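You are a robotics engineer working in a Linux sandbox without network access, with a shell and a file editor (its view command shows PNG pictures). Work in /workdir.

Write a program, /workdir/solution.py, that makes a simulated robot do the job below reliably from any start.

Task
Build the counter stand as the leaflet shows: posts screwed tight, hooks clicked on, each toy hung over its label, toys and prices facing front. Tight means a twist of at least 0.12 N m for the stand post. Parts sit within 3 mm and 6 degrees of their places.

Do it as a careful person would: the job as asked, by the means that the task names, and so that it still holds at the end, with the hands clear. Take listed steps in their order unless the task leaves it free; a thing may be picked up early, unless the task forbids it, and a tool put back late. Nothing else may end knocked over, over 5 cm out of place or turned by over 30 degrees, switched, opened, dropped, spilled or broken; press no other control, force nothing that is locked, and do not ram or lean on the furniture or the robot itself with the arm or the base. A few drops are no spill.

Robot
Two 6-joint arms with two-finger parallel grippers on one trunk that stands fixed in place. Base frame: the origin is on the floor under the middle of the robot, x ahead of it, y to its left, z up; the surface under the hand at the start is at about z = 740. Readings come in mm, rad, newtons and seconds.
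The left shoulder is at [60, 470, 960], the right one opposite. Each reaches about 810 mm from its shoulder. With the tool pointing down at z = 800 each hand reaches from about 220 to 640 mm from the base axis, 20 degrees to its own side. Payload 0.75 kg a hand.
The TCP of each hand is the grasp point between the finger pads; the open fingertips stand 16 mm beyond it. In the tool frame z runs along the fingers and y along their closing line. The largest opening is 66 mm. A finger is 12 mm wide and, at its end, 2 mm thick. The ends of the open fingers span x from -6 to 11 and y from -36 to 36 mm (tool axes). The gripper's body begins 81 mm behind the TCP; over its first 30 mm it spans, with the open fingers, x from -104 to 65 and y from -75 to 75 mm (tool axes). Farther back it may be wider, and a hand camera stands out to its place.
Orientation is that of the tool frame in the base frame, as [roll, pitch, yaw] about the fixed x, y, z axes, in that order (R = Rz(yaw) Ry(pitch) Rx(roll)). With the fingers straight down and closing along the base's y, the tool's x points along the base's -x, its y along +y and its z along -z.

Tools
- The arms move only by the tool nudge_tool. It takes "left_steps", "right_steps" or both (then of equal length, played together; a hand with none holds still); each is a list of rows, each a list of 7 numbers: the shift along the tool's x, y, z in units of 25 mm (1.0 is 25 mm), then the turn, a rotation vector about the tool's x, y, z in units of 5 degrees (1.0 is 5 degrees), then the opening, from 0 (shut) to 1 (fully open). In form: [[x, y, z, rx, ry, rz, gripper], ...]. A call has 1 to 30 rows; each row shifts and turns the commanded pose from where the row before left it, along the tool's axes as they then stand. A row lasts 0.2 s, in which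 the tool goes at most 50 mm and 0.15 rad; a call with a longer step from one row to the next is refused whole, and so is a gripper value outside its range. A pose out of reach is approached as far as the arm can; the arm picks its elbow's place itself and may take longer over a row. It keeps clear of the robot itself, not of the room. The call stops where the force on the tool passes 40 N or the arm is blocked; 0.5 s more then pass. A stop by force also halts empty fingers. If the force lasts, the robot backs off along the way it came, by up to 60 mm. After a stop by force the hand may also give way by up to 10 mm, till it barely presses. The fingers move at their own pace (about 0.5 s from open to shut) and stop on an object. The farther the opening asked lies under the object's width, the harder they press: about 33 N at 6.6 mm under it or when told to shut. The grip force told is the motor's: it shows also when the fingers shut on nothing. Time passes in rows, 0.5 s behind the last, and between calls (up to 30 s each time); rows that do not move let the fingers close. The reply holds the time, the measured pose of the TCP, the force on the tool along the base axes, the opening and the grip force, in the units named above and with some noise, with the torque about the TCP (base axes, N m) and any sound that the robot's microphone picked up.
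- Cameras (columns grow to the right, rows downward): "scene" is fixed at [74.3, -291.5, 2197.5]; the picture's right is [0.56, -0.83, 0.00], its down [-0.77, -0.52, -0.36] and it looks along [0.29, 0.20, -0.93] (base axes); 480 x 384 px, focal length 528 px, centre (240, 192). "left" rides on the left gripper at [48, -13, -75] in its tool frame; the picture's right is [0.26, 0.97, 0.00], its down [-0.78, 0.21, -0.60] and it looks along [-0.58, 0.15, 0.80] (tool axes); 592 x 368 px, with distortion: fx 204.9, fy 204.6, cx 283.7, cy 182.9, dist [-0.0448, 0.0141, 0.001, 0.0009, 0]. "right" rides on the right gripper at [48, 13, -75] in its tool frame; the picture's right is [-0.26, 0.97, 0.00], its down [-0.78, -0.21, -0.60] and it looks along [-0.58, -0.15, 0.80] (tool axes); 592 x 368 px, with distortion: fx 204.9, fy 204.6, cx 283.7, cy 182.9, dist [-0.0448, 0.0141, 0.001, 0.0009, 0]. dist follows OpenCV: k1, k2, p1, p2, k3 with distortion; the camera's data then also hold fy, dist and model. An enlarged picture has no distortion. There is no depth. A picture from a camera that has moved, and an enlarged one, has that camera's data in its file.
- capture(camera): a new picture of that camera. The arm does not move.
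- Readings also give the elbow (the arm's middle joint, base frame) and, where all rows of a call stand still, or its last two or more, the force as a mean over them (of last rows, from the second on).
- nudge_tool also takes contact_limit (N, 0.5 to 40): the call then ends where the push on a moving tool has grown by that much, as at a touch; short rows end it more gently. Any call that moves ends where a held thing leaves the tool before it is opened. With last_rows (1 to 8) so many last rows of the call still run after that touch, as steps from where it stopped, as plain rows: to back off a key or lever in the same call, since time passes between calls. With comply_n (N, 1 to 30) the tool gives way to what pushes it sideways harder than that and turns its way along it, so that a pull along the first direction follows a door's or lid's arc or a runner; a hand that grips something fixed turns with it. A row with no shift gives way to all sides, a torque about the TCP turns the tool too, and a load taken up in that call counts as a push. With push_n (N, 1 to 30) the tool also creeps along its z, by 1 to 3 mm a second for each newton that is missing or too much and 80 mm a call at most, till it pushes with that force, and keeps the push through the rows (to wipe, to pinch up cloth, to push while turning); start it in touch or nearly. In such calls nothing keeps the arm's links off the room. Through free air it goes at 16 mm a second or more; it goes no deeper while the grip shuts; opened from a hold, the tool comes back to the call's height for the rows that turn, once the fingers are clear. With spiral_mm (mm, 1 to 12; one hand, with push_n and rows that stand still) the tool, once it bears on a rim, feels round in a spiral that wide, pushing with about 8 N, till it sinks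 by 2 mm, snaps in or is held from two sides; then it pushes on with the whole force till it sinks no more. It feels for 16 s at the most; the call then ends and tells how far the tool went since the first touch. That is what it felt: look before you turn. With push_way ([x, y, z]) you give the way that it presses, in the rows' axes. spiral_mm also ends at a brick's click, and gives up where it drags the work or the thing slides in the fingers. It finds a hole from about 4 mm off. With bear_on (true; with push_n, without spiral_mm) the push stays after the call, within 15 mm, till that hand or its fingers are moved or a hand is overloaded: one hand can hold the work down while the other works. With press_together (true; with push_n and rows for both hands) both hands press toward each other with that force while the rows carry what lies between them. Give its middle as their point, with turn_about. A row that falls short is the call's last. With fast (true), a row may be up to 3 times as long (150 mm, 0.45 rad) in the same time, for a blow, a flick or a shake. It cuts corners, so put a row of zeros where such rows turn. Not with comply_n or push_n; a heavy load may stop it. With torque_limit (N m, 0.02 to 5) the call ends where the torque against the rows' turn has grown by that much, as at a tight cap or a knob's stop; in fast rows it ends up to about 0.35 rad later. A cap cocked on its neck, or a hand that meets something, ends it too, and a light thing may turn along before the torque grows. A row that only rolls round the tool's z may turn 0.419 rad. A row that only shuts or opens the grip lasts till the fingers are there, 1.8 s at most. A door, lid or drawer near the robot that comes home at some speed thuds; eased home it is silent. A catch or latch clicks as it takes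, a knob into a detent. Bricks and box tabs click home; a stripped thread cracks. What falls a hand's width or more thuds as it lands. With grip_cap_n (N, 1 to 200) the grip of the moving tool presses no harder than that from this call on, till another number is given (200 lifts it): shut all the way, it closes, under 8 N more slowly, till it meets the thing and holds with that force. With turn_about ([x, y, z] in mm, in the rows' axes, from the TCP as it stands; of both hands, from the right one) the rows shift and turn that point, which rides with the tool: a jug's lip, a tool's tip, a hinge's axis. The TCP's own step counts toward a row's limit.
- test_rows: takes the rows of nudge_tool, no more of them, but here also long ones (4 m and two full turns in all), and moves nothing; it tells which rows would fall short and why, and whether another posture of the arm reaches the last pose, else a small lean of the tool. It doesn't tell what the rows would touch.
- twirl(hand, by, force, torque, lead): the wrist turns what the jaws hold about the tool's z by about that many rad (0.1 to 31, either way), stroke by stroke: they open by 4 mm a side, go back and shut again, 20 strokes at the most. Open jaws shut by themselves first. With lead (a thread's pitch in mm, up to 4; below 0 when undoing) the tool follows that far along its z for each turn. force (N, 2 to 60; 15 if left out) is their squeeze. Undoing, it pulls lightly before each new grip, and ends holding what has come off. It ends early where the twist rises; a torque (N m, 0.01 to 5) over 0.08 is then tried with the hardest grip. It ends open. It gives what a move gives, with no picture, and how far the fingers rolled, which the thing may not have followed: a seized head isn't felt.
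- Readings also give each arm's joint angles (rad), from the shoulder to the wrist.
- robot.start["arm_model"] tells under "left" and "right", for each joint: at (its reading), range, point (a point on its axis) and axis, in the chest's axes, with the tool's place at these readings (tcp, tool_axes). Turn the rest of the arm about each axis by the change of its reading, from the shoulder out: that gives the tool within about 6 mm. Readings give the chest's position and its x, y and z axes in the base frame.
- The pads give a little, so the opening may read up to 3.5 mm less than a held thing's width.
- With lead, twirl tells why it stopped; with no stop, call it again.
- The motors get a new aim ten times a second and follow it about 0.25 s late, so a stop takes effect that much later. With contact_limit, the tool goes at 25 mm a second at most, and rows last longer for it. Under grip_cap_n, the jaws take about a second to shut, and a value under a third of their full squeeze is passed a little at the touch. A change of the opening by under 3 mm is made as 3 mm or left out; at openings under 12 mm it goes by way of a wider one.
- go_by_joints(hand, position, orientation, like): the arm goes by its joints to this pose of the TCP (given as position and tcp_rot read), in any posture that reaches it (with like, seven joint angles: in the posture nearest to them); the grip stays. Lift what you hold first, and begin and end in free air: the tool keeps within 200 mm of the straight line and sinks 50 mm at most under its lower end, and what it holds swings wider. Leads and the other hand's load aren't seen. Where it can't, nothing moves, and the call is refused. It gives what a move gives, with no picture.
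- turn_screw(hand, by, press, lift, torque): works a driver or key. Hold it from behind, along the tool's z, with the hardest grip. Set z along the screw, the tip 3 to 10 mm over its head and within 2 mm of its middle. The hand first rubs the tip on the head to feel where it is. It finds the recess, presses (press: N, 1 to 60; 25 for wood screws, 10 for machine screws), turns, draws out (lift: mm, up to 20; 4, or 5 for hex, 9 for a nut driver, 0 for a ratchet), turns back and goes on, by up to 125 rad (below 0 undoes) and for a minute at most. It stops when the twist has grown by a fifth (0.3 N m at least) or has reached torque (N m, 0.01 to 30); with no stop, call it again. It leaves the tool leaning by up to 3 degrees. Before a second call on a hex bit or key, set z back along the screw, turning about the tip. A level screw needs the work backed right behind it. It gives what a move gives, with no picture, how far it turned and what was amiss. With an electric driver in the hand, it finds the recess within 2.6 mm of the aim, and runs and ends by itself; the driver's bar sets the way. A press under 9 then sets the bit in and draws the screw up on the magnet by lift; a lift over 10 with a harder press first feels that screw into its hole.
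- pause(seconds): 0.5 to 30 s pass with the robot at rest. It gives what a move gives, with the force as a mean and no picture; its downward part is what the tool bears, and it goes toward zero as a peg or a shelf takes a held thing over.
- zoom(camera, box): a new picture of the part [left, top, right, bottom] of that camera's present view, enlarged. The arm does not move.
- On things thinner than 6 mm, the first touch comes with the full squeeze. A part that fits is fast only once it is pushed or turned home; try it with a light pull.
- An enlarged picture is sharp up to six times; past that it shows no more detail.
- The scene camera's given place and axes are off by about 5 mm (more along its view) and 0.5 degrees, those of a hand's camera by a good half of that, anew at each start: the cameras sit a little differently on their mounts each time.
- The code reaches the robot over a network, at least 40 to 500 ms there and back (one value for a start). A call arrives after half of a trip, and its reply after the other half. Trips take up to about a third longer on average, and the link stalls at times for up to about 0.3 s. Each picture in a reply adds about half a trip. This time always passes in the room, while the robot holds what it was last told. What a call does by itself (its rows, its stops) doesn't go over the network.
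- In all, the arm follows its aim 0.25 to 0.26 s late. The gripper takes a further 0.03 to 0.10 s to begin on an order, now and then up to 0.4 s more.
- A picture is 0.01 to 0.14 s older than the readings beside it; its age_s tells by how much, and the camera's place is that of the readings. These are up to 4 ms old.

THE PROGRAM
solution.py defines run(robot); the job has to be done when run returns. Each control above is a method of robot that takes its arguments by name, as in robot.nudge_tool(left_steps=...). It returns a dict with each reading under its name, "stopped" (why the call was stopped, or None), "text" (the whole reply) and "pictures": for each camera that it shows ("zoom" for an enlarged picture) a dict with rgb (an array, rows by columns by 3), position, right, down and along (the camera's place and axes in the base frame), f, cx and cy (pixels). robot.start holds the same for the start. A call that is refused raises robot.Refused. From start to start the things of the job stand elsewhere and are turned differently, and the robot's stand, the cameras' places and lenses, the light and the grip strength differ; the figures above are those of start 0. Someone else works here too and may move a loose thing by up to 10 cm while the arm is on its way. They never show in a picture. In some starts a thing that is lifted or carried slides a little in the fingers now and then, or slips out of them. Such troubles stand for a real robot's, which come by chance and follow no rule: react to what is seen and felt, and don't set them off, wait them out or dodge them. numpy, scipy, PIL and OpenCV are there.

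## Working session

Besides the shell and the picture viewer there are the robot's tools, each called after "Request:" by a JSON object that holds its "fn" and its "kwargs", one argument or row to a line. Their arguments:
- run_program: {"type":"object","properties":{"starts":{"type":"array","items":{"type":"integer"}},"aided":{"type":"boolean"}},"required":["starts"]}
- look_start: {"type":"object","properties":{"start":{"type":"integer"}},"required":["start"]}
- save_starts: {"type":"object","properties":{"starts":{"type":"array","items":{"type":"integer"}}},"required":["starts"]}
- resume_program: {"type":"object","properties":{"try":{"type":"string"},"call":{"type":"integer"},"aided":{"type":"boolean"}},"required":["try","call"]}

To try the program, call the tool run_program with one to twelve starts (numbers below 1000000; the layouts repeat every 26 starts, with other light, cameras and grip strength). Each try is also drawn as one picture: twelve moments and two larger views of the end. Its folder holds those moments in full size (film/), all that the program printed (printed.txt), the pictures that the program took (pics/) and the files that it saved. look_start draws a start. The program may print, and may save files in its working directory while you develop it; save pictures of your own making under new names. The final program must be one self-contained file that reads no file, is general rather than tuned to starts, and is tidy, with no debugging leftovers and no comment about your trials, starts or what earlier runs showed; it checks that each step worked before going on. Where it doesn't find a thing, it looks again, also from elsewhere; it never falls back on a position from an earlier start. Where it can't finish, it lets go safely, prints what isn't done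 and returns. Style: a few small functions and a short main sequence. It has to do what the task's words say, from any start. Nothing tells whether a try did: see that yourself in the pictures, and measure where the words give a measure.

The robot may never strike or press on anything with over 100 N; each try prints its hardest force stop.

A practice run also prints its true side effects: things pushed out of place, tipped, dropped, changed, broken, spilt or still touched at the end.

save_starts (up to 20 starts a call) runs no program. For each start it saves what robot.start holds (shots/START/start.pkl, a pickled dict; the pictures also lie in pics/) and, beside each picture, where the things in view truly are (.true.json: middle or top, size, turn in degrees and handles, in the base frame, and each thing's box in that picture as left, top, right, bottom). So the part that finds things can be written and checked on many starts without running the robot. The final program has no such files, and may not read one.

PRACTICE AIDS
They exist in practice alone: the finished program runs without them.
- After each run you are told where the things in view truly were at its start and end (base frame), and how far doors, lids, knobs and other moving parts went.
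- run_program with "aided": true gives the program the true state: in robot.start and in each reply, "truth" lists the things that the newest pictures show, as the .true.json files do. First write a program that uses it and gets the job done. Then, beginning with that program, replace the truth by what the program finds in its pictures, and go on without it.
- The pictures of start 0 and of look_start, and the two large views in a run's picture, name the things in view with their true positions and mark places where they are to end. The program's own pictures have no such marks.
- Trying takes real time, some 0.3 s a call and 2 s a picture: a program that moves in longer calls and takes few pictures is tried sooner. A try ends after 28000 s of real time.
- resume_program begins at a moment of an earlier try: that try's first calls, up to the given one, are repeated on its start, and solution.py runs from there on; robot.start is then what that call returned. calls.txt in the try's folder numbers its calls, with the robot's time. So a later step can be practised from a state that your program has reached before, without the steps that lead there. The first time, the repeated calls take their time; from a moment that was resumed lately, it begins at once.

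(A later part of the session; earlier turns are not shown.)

View /workdir/tmp/a.png

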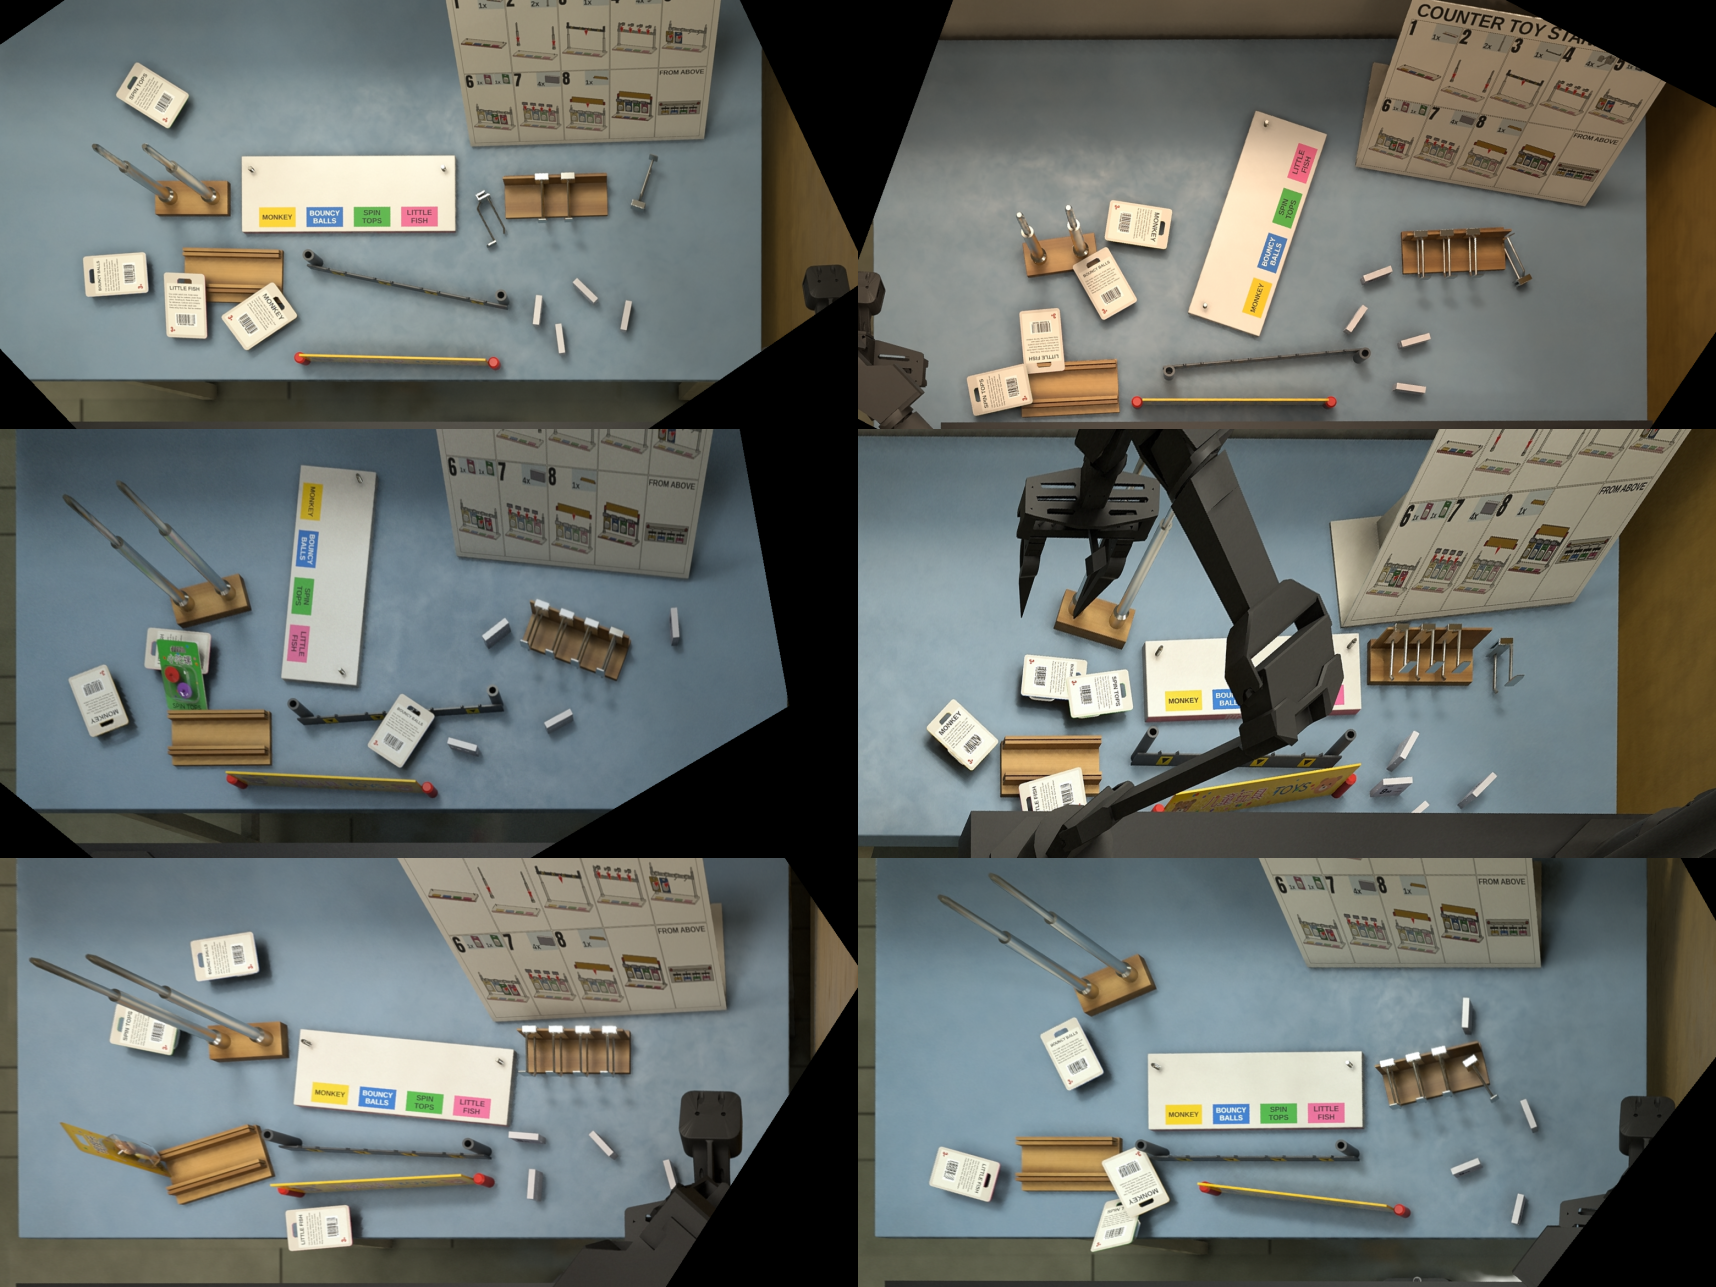

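```bash
cd /workdir && wc -l src/* dev/*.py && cat src/00_head.py src/10_geometry.py src/20_shapes.py
```

```text
    26 src/00_head.py
    62 src/10_geometry.py
   124 src/20_shapes.py
    76 src/30_belief.py
   172 src/40_vision.py
   316 src/50_arm.py
    81 src/60_world.py
    25 src/65_survey.py
   114 src/70_kinds.py
   203 src/80_handling.py
    72 dev/dbg.py
    53 dev/e1.py
    11 dev/e2.py
    17 dev/e3.py
    25 dev/e4.py
    20 dev/e5.py
     8 dev/e6.py
    17 dev/e7.py
    19 dev/ex.py
    26 dev/fake.py
    80 dev/k0.py
    39 dev/m0.py
    23 dev/metro.py
  1217 dev/sol.py
   113 dev/v0.py
    10 dev/x.py
  2949 total
"""Builds the counter toy stand of the leaflet with two soft arms.

All places (the arms' links, the cameras, the parts) are frames of one Kalman filter, which is fed by fitting the
parts' known outlines to enlarged pictures. Each part is found, picked, handed over if need be, set into its place
and looked at again. Lengths are in mm and angles in rad; a part's front is its -y and its top its +z.
"""
import functools
import itertools
from dataclasses import dataclass

import cv2
import numpy as np
from numpy.lib.stride_tricks import sliding_window_view
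from numpy.linalg import inv, norm
from scipy.sparse.csgraph import dijkstra
from scipy.spatial import ConvexHull
from scipy.spatial.transform import Rotation

DEG = np.pi / 180
X, Y, Z = np.eye(3)
TABLE = 740.0
RANDOM = np.random.default_rng(0)


class Mishap(Exception):
    """A step did not go as it should."""
# ------------------------------------------------------------------------------------------------------- geometry

def unit(vector):
    vector = np.asarray(vector, float)
    return vector / (norm(vector, axis=-1, keepdims=True) + 1e-12)


def pose(place=(0, 0, 0), turn=(0, 0, 0)):
    """Rigid transform from a shift and a rotation vector. Like the functions below, it also takes stacks."""
    place, turn = np.broadcast_arrays(place, turn)
    result = np.zeros(place.shape[:-1] + (4, 4))
    result[..., :3, :3] = Rotation.from_rotvec(1.0 * turn.reshape(-1, 3)).as_matrix().reshape(place.shape + (3,))
    result[..., :3, 3], result[..., 3, 3] = place, 1
    return result


def facing(place, z, y):
    """The pose at `place` that has the given z axis, and its y axis as near to `y` as can be."""
    z, x = unit(z), unit(np.cross(y, z))
    top = np.stack(np.broadcast_arrays(x, np.cross(z, x), z, place), -1)
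    return np.concatenate([top, 0 * top[..., :1, :] + [0, 0, 0, 1]], -2)


def screw(motion):
    """The pose that a twist (three shifts, three turns) leads to."""
    half = pose(turn=motion[..., 3:] / 2)
    return half @ pose(motion[..., :3], motion[..., 3:] / 2)


def turn_of(transform):
    return Rotation.from_matrix(transform[..., :3, :3]).as_rotvec()


def twist_of(transform):
    turn = turn_of(transform)
    return np.concatenate([Rotation.from_rotvec(-turn / 2).apply(transform[..., :3, 3]), turn], -1)


def apply(transform, points):
    moved = np.atleast_2d(points) @ transform[..., :3, :3].swapaxes(-1, -2) + transform[..., None, :3, 3]
    return moved[..., 0, :] if np.ndim(points) == 1 else moved


def adjoint(transform):
    """The matrix that takes twists from the transform's inner axes to its outer ones."""
    x, y, z = transform[:3, 3]
    result = np.zeros((6, 6))
    result[:3, :3] = result[3:, 3:] = transform[:3, :3]
    result[:3, 3:] = np.array([[0, -z, y], [z, 0, -x], [-y, x, 0]]) @ transform[:3, :3]
    return result


def line(start, end, step):
    """Poses along the straight line from one pose to another, both included, about `step` mm apart."""
    shift, turn = end[:3, 3] - start[:3, 3], turn_of(inv(start) @ end)
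    part = np.linspace(0, 1, 2 + int(max(norm(shift), 330 * norm(turn)) / step))[:, None]
    return pose(part * shift) @ start @ pose(turn=part * turn)


def scatter(shift, turn):
    """Covariance of a twist, from standard deviations in mm and in degrees."""
    return np.diag(np.r_[np.ones(3) * shift, np.ones(3) * turn * DEG] ** 2)
# --------------------------------------------------------------------------------------------------------- shapes

class Shape:
    """Convex solids with printed outlines (`marks`) on them. `clear` solids are in the way but don't show."""

    def __init__(self, solids, marks=(), clear=()):
        hulls = [ConvexHull(corners) for corners in [*solids, *clear]]
        edges = [(hull.points[np.delete(corners, k)], hull.equations[[face, other], :3], number < len(solids))
                 for number, hull in enumerate(hulls) for face, corners in enumerate(hull.simplices)
                 for k, other in enumerate(hull.neighbors[face])
                 if other > face and hull.equations[face, :3] @ hull.equations[other, :3] < 0.9995]
        edges += [(corners[[k - 1, k]], [normal, normal / 2], True)
                  for corners, normal in marks for k in range(len(corners))]
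        self.ends, self.normals, self.shows = (np.array(column) for column in zip(*edges))
        self.sharp = (self.normals[:, 0] * self.normals[:, 1]).sum(1) < 0.8
        planes = [np.unique(hull.equations.round(4), axis=0) for hull in hulls]
        self.planes, self.opaque = np.vstack(planes), len(solids)
        self.first = np.cumsum([0] + [len(some) for some in planes[:-1]])
        self.low, self.high = self.ends.min((0, 1)), self.ends.max((0, 1))
        self.middle, self.radius = (self.low + self.high) / 2, norm(self.high - self.low) / 2

    def distance(self, points):
        """Lower bound of each point's distance from the shape, negative inside."""
        return np.maximum.reduceat(self.planes[:, :3] @ points.T + self.planes[:, 3:], self.first).min(0)

    def hides(self, points, eye, grown):
        """Which points the shape, grown by so many mm, hides from the eye."""
        slope = (eye - points) @ self.planes[:, :3].T + 1e-9
        cut = (grown - points @ self.planes[:, :3].T - self.planes[:, 3]) / slope
        enters = np.maximum.reduceat(np.where(slope < 0, cut, 0), self.first, 1).clip(0)
        leaves = np.minimum.reduceat(np.where(slope > 0, cut, 1), self.first, 1).clip(None, 1)
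        return (enters < leaves)[:, :self.opaque].any(1)

    def outline(self, eye, count):
        """Points spread evenly over the edges that the eye sees, and the edges' directions there."""
        faces = np.einsum("ijk,ik->ij", self.normals, eye - self.ends[:, 0]) > 0
        start, end = self.ends[self.shows & faces.any(1) & (self.sharp | ~faces.all(1))].swapaxes(0, 1)
        length = norm(unit(start - eye) - unit(end - eye), axis=1) + 1e-9
        total = np.cumsum(length)
        along = (np.arange(count) + 0.5) / count * total[-1]
        edge = np.searchsorted(total, along)
        points = start[edge] + (end - start)[edge] * ((total[edge] - along) / length[edge])[:, None]
        seen = ~self.hides(points, eye, -0.12)
        return points[seen], unit(end - start)[edge[seen]]

    def balls(self, step):
        """Small balls (x, y, z, radius) that stand for the shape when it is carried past other things."""
        edges = [np.linspace(start, end, 2 + int(2 * norm(end - start) / step)) for start, end in self.ends]
        grid = box(*(np.linspace(low, high, 3 + 2 * int((high - low) / step / 5))
                     for low, high in zip(self.low, self.high)))
        points = np.vstack([*edges, grid[self.distance(grid) < 0]])
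        kept = np.unique((points / step).round(), axis=0, return_index=True)[1]
        return np.c_[points[kept], np.full(len(kept), step / 3)]


def box(xs, ys, zs):
    return np.array(list(itertools.product(xs, ys, zs)), float)


def both(value):
    return -value, value


def lathe(profile, x=0.0, y=0.0, sides=20):
    angles = np.arange(sides) * 2 * np.pi / sides
    return np.array([(x + r * np.cos(angle), y + r * np.sin(angle), z) for r, z in profile for angle in angles])


def prism(outline, axis, *levels):
    return np.vstack([np.insert(np.array(outline, float), axis, level, 1) for level in levels])


def rod(start, end, radius):
    way = np.subtract(end, start)
    return apply(facing(start, way, X), lathe([(radius, 0), (radius, norm(way))], sides=12))


def oblong(us, vs, radius=0.0):
    """Outline of a rectangle, with rounded corners if a radius is given."""
    centres = box(np.subtract(us, both(radius)), np.subtract(vs, both(radius)), [0])[[3, 1, 0, 2], :2]
    return [centre + radius * np.array([np.cos(angle), np.sin(angle)]) for k, centre in enumerate(centres)
            for angle in (k + np.linspace(0, 1, 4 if radius else 1)) * np.pi / 2]


SLOTS = (-127.5, -42.5, 42.5, 127.5)
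STUDS = both(172.0)
BASE = Shape([box(both(192), both(68), (0, 12)), *(lathe([(4, 11), (4, 24), (3, 25)], x, 42) for x in STUDS)],
             [(prism(oblong((x - 33, x + 33), (-60, -24)), 2, 12), Z) for x in SLOTS])
POST = Shape([lathe([(14, 0), (14, 15.5), (10, 19)]), lathe([(10, 19), (10, 142)]),
              lathe([(6, 142), (6, 211), (3, 220)])])
BAR = Shape([box(both(180), (-13.5, -10), (0, 22)), *(lathe([(10, 0), (10, 50)], x) for x in STUDS),
             *(prism([(x + s * 13.5, 22), (x + s * 16, 25), (x + s * 18, 25), (x + s * 19, 22)], 1, -13.5, -10)
               for x in SLOTS for s in both(1))],
            [*((lathe([(6.3, z)], x), way) for x in STUDS for z, way in ((0, -Z), (50, Z))),
             *((prism(oblong((x - 10.5, x + 10.5), (2, 18)), 1, -13.5), -Y) for x in SLOTS)])
HEADER = Shape([box(both(162), both(2), (0, 60)), *(lathe([(10, 0), (10, 29), (7, 32)], x) for x in STUDS)])
HOOK = Shape([prism([(-5.3, 3), (-2.3, 3), (-2.3, -17), (-4.7, -20), (-5.3, -20)], 0, -12, 12),
              prism([(5.3, 3), (2.3, 3), (2.3, -12), (4.7, -15), (5.3, -15)], 0, -12, 12),
              box(both(12), both(5.3), (0, 3)),
              rod((0, -5.3, -15.7), (0, -67.3, -15.7), 1.5), rod((0, -67.3, -15.7), (0, -76.3, -10.7), 1.5),
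              rod((0, -4.3, -0.8), (0, -14.3, 11.8), 1.5), rod((0, -14.3, 11.8), (0, -80, 11.8), 1.5),
              prism([(-8, 9), (8, 9), (8, 24), (6, 28), (-6, 28), (-8, 24)], 1, -82.7, -80)])
CARD = Shape([prism(oblong(both(36), both(56), 5), 1, -0.8, 0.8)],
             [(prism(oblong(both(13), (38, 47), 3.4), 1, 0.8 * side), side * Y) for side in both(1)],
             [prism(oblong(both(23), (-42, 16), 9), 1, -21.2, -0.8)])
PRICE = Shape([box(both(26), both(5.5), (0, 26))])
POST_RACK = Shape([box(both(65), both(30), (0, 14)), *(lathe([(4, 13), (4, 26)], x) for x in both(38))])
HOOK_RACK = Shape([box(both(92), both(37), (0, 8)), box(both(92), (20.3, 23.8), (7, 41.5))])
CARD_RACK = Shape([box(both(86), both(49), (0, 10)),
                   *(box(both(86), (y + 1.3 * side, y + 7 * side), (9, 20)) for y in both(32) for side in both(1))])
POST_HOLDER = POST_RACK  # DEV

FINGER_SECTIONS = [(15, (-1, 8.5), (-0.5, 1.4)), (-28, (-16, 18), (3, 19.3)), (-47, (-33, 25), (3.6, 23)),
                   (-80, (-25, 17), (4, 23))]
FINGERS = [Shape([np.vstack([box(xs, side * np.array(ys), [z]) for z, xs, ys in pair])
                  for pair in itertools.pairwise(FINGER_SECTIONS)]) for side in both(1)]
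FINGERTIPS = Shape([np.vstack([box(xs, side * (33 + np.array(ys)), [z]) for z, xs, ys in FINGER_SECTIONS[:2]])
                    for side in both(1)])
PALM = Shape([box((-32, 22), both(75), (-105, -78)), box((20, 65), both(27), (-115, -71)),
              box((-104, -30), both(25), (-135, -92)), box((-40, 22), both(27), (-215, -100))])
FOREARM = Shape([box(both(25), both(32), (-320, 15))])
UPPER_ARM = Shape([box(both(25), both(35), (-20, 320)), box((0, 85), both(35), (275, 325))])
ROOM = [Shape([box((-500, 1500), both(1500), (600, TABLE))]), Shape([box((-500, 178), both(620), (600, 836))]),
        *(Shape([box((-60, 140), (y - 85, y + 85), (830, 990))]) for y in both(470))]
```

```bash
cd /workdir && cat src/30_belief.py src/40_vision.py
```

```text
# ----------------------------------------------------------------------------------------- where things are believed

class Belief:
    """One Kalman filter over the small errors of all frames."""

    def __init__(self):
        self.frames, self.cov = [], np.zeros((0, 0))

    def update(self, jacobian, weight, pull):
        """Takes in a measurement of `jacobian @ errors`, given as an information matrix and vector."""
        shared = self.cov @ jacobian.T
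        gain = shared @ inv(np.eye(6) + weight @ jacobian @ shared)
        self.cov -= gain @ weight @ shared.T
        self.cov = (self.cov + self.cov.T) / 2
        for frame, step in zip(self.frames, screw((gain @ pull).reshape(-1, 6))):
            frame.local = frame.local @ step


class Frame:
    """A pose that hangs on a parent frame (None: the room) by an uncertain transform and a known joint."""

    def __init__(self, belief, parent, local, cov):
        self.belief, self.parent, self.local, self.joint = belief, parent, local, np.eye(4)
        self.rows = slice(len(belief.cov), len(belief.cov) + 6)
        belief.frames.append(self)
        belief.cov = np.pad(belief.cov, (0, 6))
        self.loosen(cov)

    @property
    def pose(self):
        return (self.parent.pose @ self.local if self.parent else self.local) @ self.joint

    def jacobian(self):
        result = self.parent.jacobian() if self.parent else np.zeros((6, len(self.belief.cov)))
        result[:, self.rows] = adjoint(self.pose @ self.joint.T)
        return result

    def seen_from(self, other):
        """The pose in the other frame, its covariance in its own axes, and its Jacobian by all errors."""
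        own = self.pose
        jacobian = adjoint(inv(own)) @ (self.jacobian() - (other.jacobian() if other else 0))
        return inv(other.pose) @ own if other else own, jacobian @ self.belief.cov @ jacobian.T, jacobian

    def loosen(self, cov, axes=None):
        """Adds uncertainty, given in the frame's own axes or in those of a pose in the room."""
        change = np.eye(6) if axes is None else adjoint(inv(self.pose) @ axes)
        self.belief.cov[self.rows, self.rows] += change @ cov @ change.T

    def fade(self, kept):
        self.belief.cov[self.rows] *= kept
        self.belief.cov[:, self.rows] *= kept

    def put(self, parent, local, cov, axes=None):
        """Forgets all about this frame and starts anew."""
        self.parent, self.local = parent, local
        self.fade(0)
        self.loosen(cov, axes)

    def hang_on(self, parent):
        """Makes the frame move with another one from now on."""
        self.local, cov, jacobian = self.seen_from(parent)
        self.parent, shared = parent, jacobian @ self.belief.cov
        shared[:, self.rows] = cov
        self.belief.cov[self.rows], self.belief.cov[:, self.rows] = shared, shared.T


class Body(Frame):
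    """A thing on the table. It counts as an obstacle only while it is `known` where it is."""

    def __init__(self, belief, name, shape):
        super().__init__(belief, None, np.eye(4), scatter(0, 0))
        self.name, self.shape, self.known = name, shape, False

    @property
    def middle(self):
        return apply(self.pose, self.shape.middle)
# ------------------------------------------------------------------------------------- fitting outlines to pictures

DIRECTIONS = 8
LIGHT = ((np.arange(256) / 255) ** 2.2).astype("f4")


def camera_pose(data):
    left, _, right = np.linalg.svd(np.array([data["right"], data["down"], data["along"]]).T)
    return np.r_[np.c_[left @ right, data["position"]], [[0, 0, 0, 1]]]


def edge_maps(rgb):
    """For each of some directions, how surely (0 to 255) an edge runs that way near each pixel."""
    tone = cv2.GaussianBlur(np.sqrt(rgb.astype("f4") + 10) * 20, (0, 0), 0.9)
    dx, dy = cv2.Sobel(tone, -1, 1, 0, scale=1 / 8), cv2.Sobel(tone, -1, 0, 1, scale=1 / 8)
    xx, xy, yy = (cv2.transform(product, np.ones((1, 3))) for product in (dx * dx, dx * dy, dy * dy))
    sure, maps = 255 * (xx + yy) / (xx + yy + 9), []
    for angle in np.arange(DIRECTIONS, dtype="f4") * np.pi / DIRECTIONS:
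        share = (xx * np.sin(angle) ** 2 - xy * np.sin(2 * angle) + yy * np.cos(angle) ** 2) / (xx + yy + 1e-3)
        response = (sure * np.square(np.square(share))).astype("u1")
        maps.append(cv2.GaussianBlur(cv2.dilate(response, np.ones((3, 3), "u1")), (0, 0), 1))
    return np.array(maps)


def direction_of(steps):
    return np.rint(np.arctan2(steps[..., 1], steps[..., 0]) * DIRECTIONS / np.pi).astype(int) % DIRECTIONS


@dataclass
class Fit:
    """A pose in the camera, the share of the outline that shows there, and the pose's information matrix."""
    pose: np.ndarray
    share: float = 0.0
    weight: np.ndarray = None
    surprise: float = 0.0


class Picture:
    """An enlarged picture, which is free of distortion."""

    def __init__(self, data):
        self.rgb, self.focal, self.centre = data["rgb"], data["f"], np.array([data["cx"], data["cy"]]) - 0.5
        self.size = np.array(self.rgb.shape[1::-1])
        self.light, self.maps = cv2.GaussianBlur(LIGHT[self.rgb], (0, 0), 0.6), {}

    def project(self, points):
        return points[..., :2] / points[..., 2:].clip(1) * self.focal + self.centre

    def holds(self, points):
        pixels = self.project(points)
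        return (points[:, 2] > 35) & (pixels > 3).all(1) & (pixels < self.size - 4).all(1)

    def light_at(self, pixels):
        return cv2.remap(self.light, pixels.astype("f4"), None, cv2.INTER_CUBIC, borderMode=cv2.BORDER_REPLICATE)

    def flow(self, placed, points):
        """How the pixels of a body's points move with a twist of the body."""
        seen = apply(placed, points)
        shift = (placed[:2, :3] - (seen[:, :2] / seen[:, 2:])[..., None] * placed[2, :3]) / seen[:, 2:, None]
        return self.focal * np.concatenate([shift, np.cross(points[:, None], shift)], -1)

    def outline(self, shape, placed, screens, count):
        """At most `count` points of a shape's outline that lie in the picture and behind none of the screens."""
        points, ways = shape.outline(inv(placed)[:3, 3], 4 * count)
        kept = np.flatnonzero(self.holds(apply(placed, points)))
        kept = kept[::1 + len(kept) // (2 * count)]
        kept = kept[~hidden(apply(placed, points[kept]), np.zeros(3), screens)]
        kept = kept[np.linspace(0, len(kept) - 1, min(count, len(kept))).astype(int)]
        return points[kept], ways[kept]

    def nearest_edges(self, pixels, normals, reach):
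        """How far along each normal the likeliest edge lies, and how sure (0 to 1) it is."""
        offsets = np.arange(-reach - 1, reach + 1.1, 0.5)
        lanes = [self.light_at((pixels + side * normals[:, ::-1] * [1, -1])[:, None]
                               + normals[:, None] * offsets[:, None]) for side in (-1.5, 0, 1.5)]
        light = sum(lanes) / 3
        slope = norm(light[:, 2:] - light[:, :-2], axis=2)
        before, peak, after = slope[:, :-2], slope[:, 1:-1], slope[:, 2:]
        across = peak - norm(lanes[2] - lanes[0], axis=2)[:, 2:-2] / 3
        contrast = across.clip(0) * 116 / (light[:, 2:-2].mean(2).clip(0) + 0.003) ** 0.545
        sure = ((peak > before) & (peak >= after) & (contrast > 2.5)) * contrast / (contrast + 12)
        best = np.arange(len(pixels)), (sure * np.exp(-(offsets[2:-2] / reach) ** 2)).argmax(1)
        exact = offsets[2:-2] + ((before - after) / np.minimum(before + after - 2 * peak, -1e-6)).clip(-1, 1) / 4
        return exact[best], sure[best]

    def search(self, shape, placed, cov, screens, count):
        """Tries poses round the given one, each at all shifts near by. Returns (score, pose) of the best few."""
        points, ways = self.outline(shape, placed, screens, 100)
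        if len(points) < 15:
            return []
        flow = self.flow(placed, points)
        warp = flow - flow.mean(0)
        wander = 2 * np.sqrt(np.linalg.eigvalsh(flow.mean(0) @ cov @ flow.mean(0).T)[-1]) + 3
        scale = int(np.clip(max(np.sqrt((warp @ cov * warp).sum() / len(warp)) / 3, wander / 16) + 0.5, 1, 6))
        reach = min(int(wander / scale) + 1, 24)
        if scale not in self.maps:
            small = cv2.resize(self.rgb, None, fx=1 / scale, fy=1 / scale, interpolation=cv2.INTER_AREA)
            self.maps[scale] = edge_maps(small)
        side = 2 * reach + 1
        windows = sliding_window_view(np.pad(self.maps[scale], [(0, 0), (side, side), (side, side)]),
                                      (side, side), axis=(1, 2))
        draws = RANDOM.multivariate_normal(np.zeros(6), cov, count, check_valid="ignore")
        tried = placed @ screw(draws * np.linspace(0, 2, count)[:, None] ** 0.5)
        seen = apply(tried, points)
        pixels = self.project(seen)
        directions = direction_of(self.project(apply(tried, points + ways)) - pixels)
        cells = (((pixels + 0.5) // scale).astype(int) + reach + 1).clip(0, np.array(windows.shape[2:0:-1]) - 1)
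        results = []
        for trial, way, cell, depth in zip(tried, directions, cells, seen[..., 2].mean(1)):
            _, score, _, spot = cv2.minMaxLoc(windows[way, cell[:, 1], cell[:, 0]].sum(0, dtype="u2"))
            trial[:2, 3] += (np.array(spot) - reach) * scale * depth / self.focal
            results.append((score / 255 / len(points), trial))
        return self.distinct(results, points, 2 * scale)

    def distinct(self, results, points, apart):
        """The best three of some (score, pose) whose points lie so many pixels apart."""
        results = sorted(results, key=lambda result: -result[0])
        pixels, kept = [self.project(apply(placed, points)) for _, placed in results], []
        for k, (score, _) in enumerate(results):
            if len(kept) < 3 and score > 0.85 * results[0][0] and all(
                    norm(pixels[k] - pixels[other], axis=1).mean() > apart for other in kept):
                kept.append(k)
        return [results[k] for k in kept]

    def refine(self, shape, placed, expected, cov, screens):
        """Pulls an outline that lies nearly right onto the picture's edges."""
        points, ways = self.outline(shape, placed, screens, 220)
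        if len(points) < 25:
            return Fit(placed)
        stiffness = inv(cov)
        blur = np.hypot(0.4, 0.15 * self.focal / apply(placed, points)[:, 2].mean())
        for reach in (5, 4, 3, 2, 2):
            pixels = self.project(apply(placed, points))
            normals = unit(self.project(apply(placed, points + 0.1 * ways)) - pixels)[:, ::-1] * [1, -1]
            offsets, sure = self.nearest_edges(pixels, normals, reach)
            flow = np.einsum("ij,ijk->ik", normals, self.flow(placed, points))
            error, left = twist_of(inv(expected) @ placed), offsets
            for _ in range(4):
                trust = sure / (1 + (left / max(reach / 3, blur)) ** 2) * 30 / len(points) / blur ** 2
                weight = flow.T * trust @ flow
                step = np.linalg.solve(weight + stiffness, flow.T @ (trust * offsets) - stiffness @ error)
                left = offsets - flow @ step
            placed = placed @ screw(step)
        error = twist_of(inv(expected) @ placed)
        share = np.mean(np.minimum(3 * sure, 1) / (1 + (left / (2 * blur)) ** 4))
        return Fit(placed, share, weight, error @ stiffness @ error)

    def fit(self, shape, expected, cov, screens):
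        """The likeliest pose of a shape, given where it is expected in the camera and how surely."""
        found, corners = [(0, expected)], box(*zip(shape.low, shape.high))
        flow = self.flow(expected, corners[apply(expected, corners)[:, 2] > 35])
        warp = flow - flow.sum(0) / max(len(flow), 1)
        rounds = 1 + np.digitize((warp @ cov * warp).sum() / 8, [4 ** 2, 14 ** 2, 50 ** 2])
        for k in range(rounds):
            found = self.distinct([result for _, placed in found for result in
                                   self.search(shape, placed, cov / 8 ** k, screens, 30 if k else 30 * rounds)],
                                  corners, 3)
        fits = [self.refine(shape, placed, expected, cov, screens) for _, placed in found + [(0, expected)]]
        return max(fits, key=lambda fit: fit.share - 0.01 * fit.surprise, default=Fit(expected))


def hidden(points, eye, screens):
    """Which points lie behind one of the screens (shape, pose) for the eye."""
    result = np.zeros(len(points), bool)
    rays = unit(points - eye)
    for shape, placed in screens:
        middle = apply(placed, shape.middle) - eye
        near = ~result & (middle @ middle - (rays @ middle).clip(0) ** 2 < (shape.radius + 1) ** 2)
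        if near.any():
            back = inv(placed)
            result[near] = shape.hides(apply(back, points[near]), apply(back, eye), 0.8)
    return result
```

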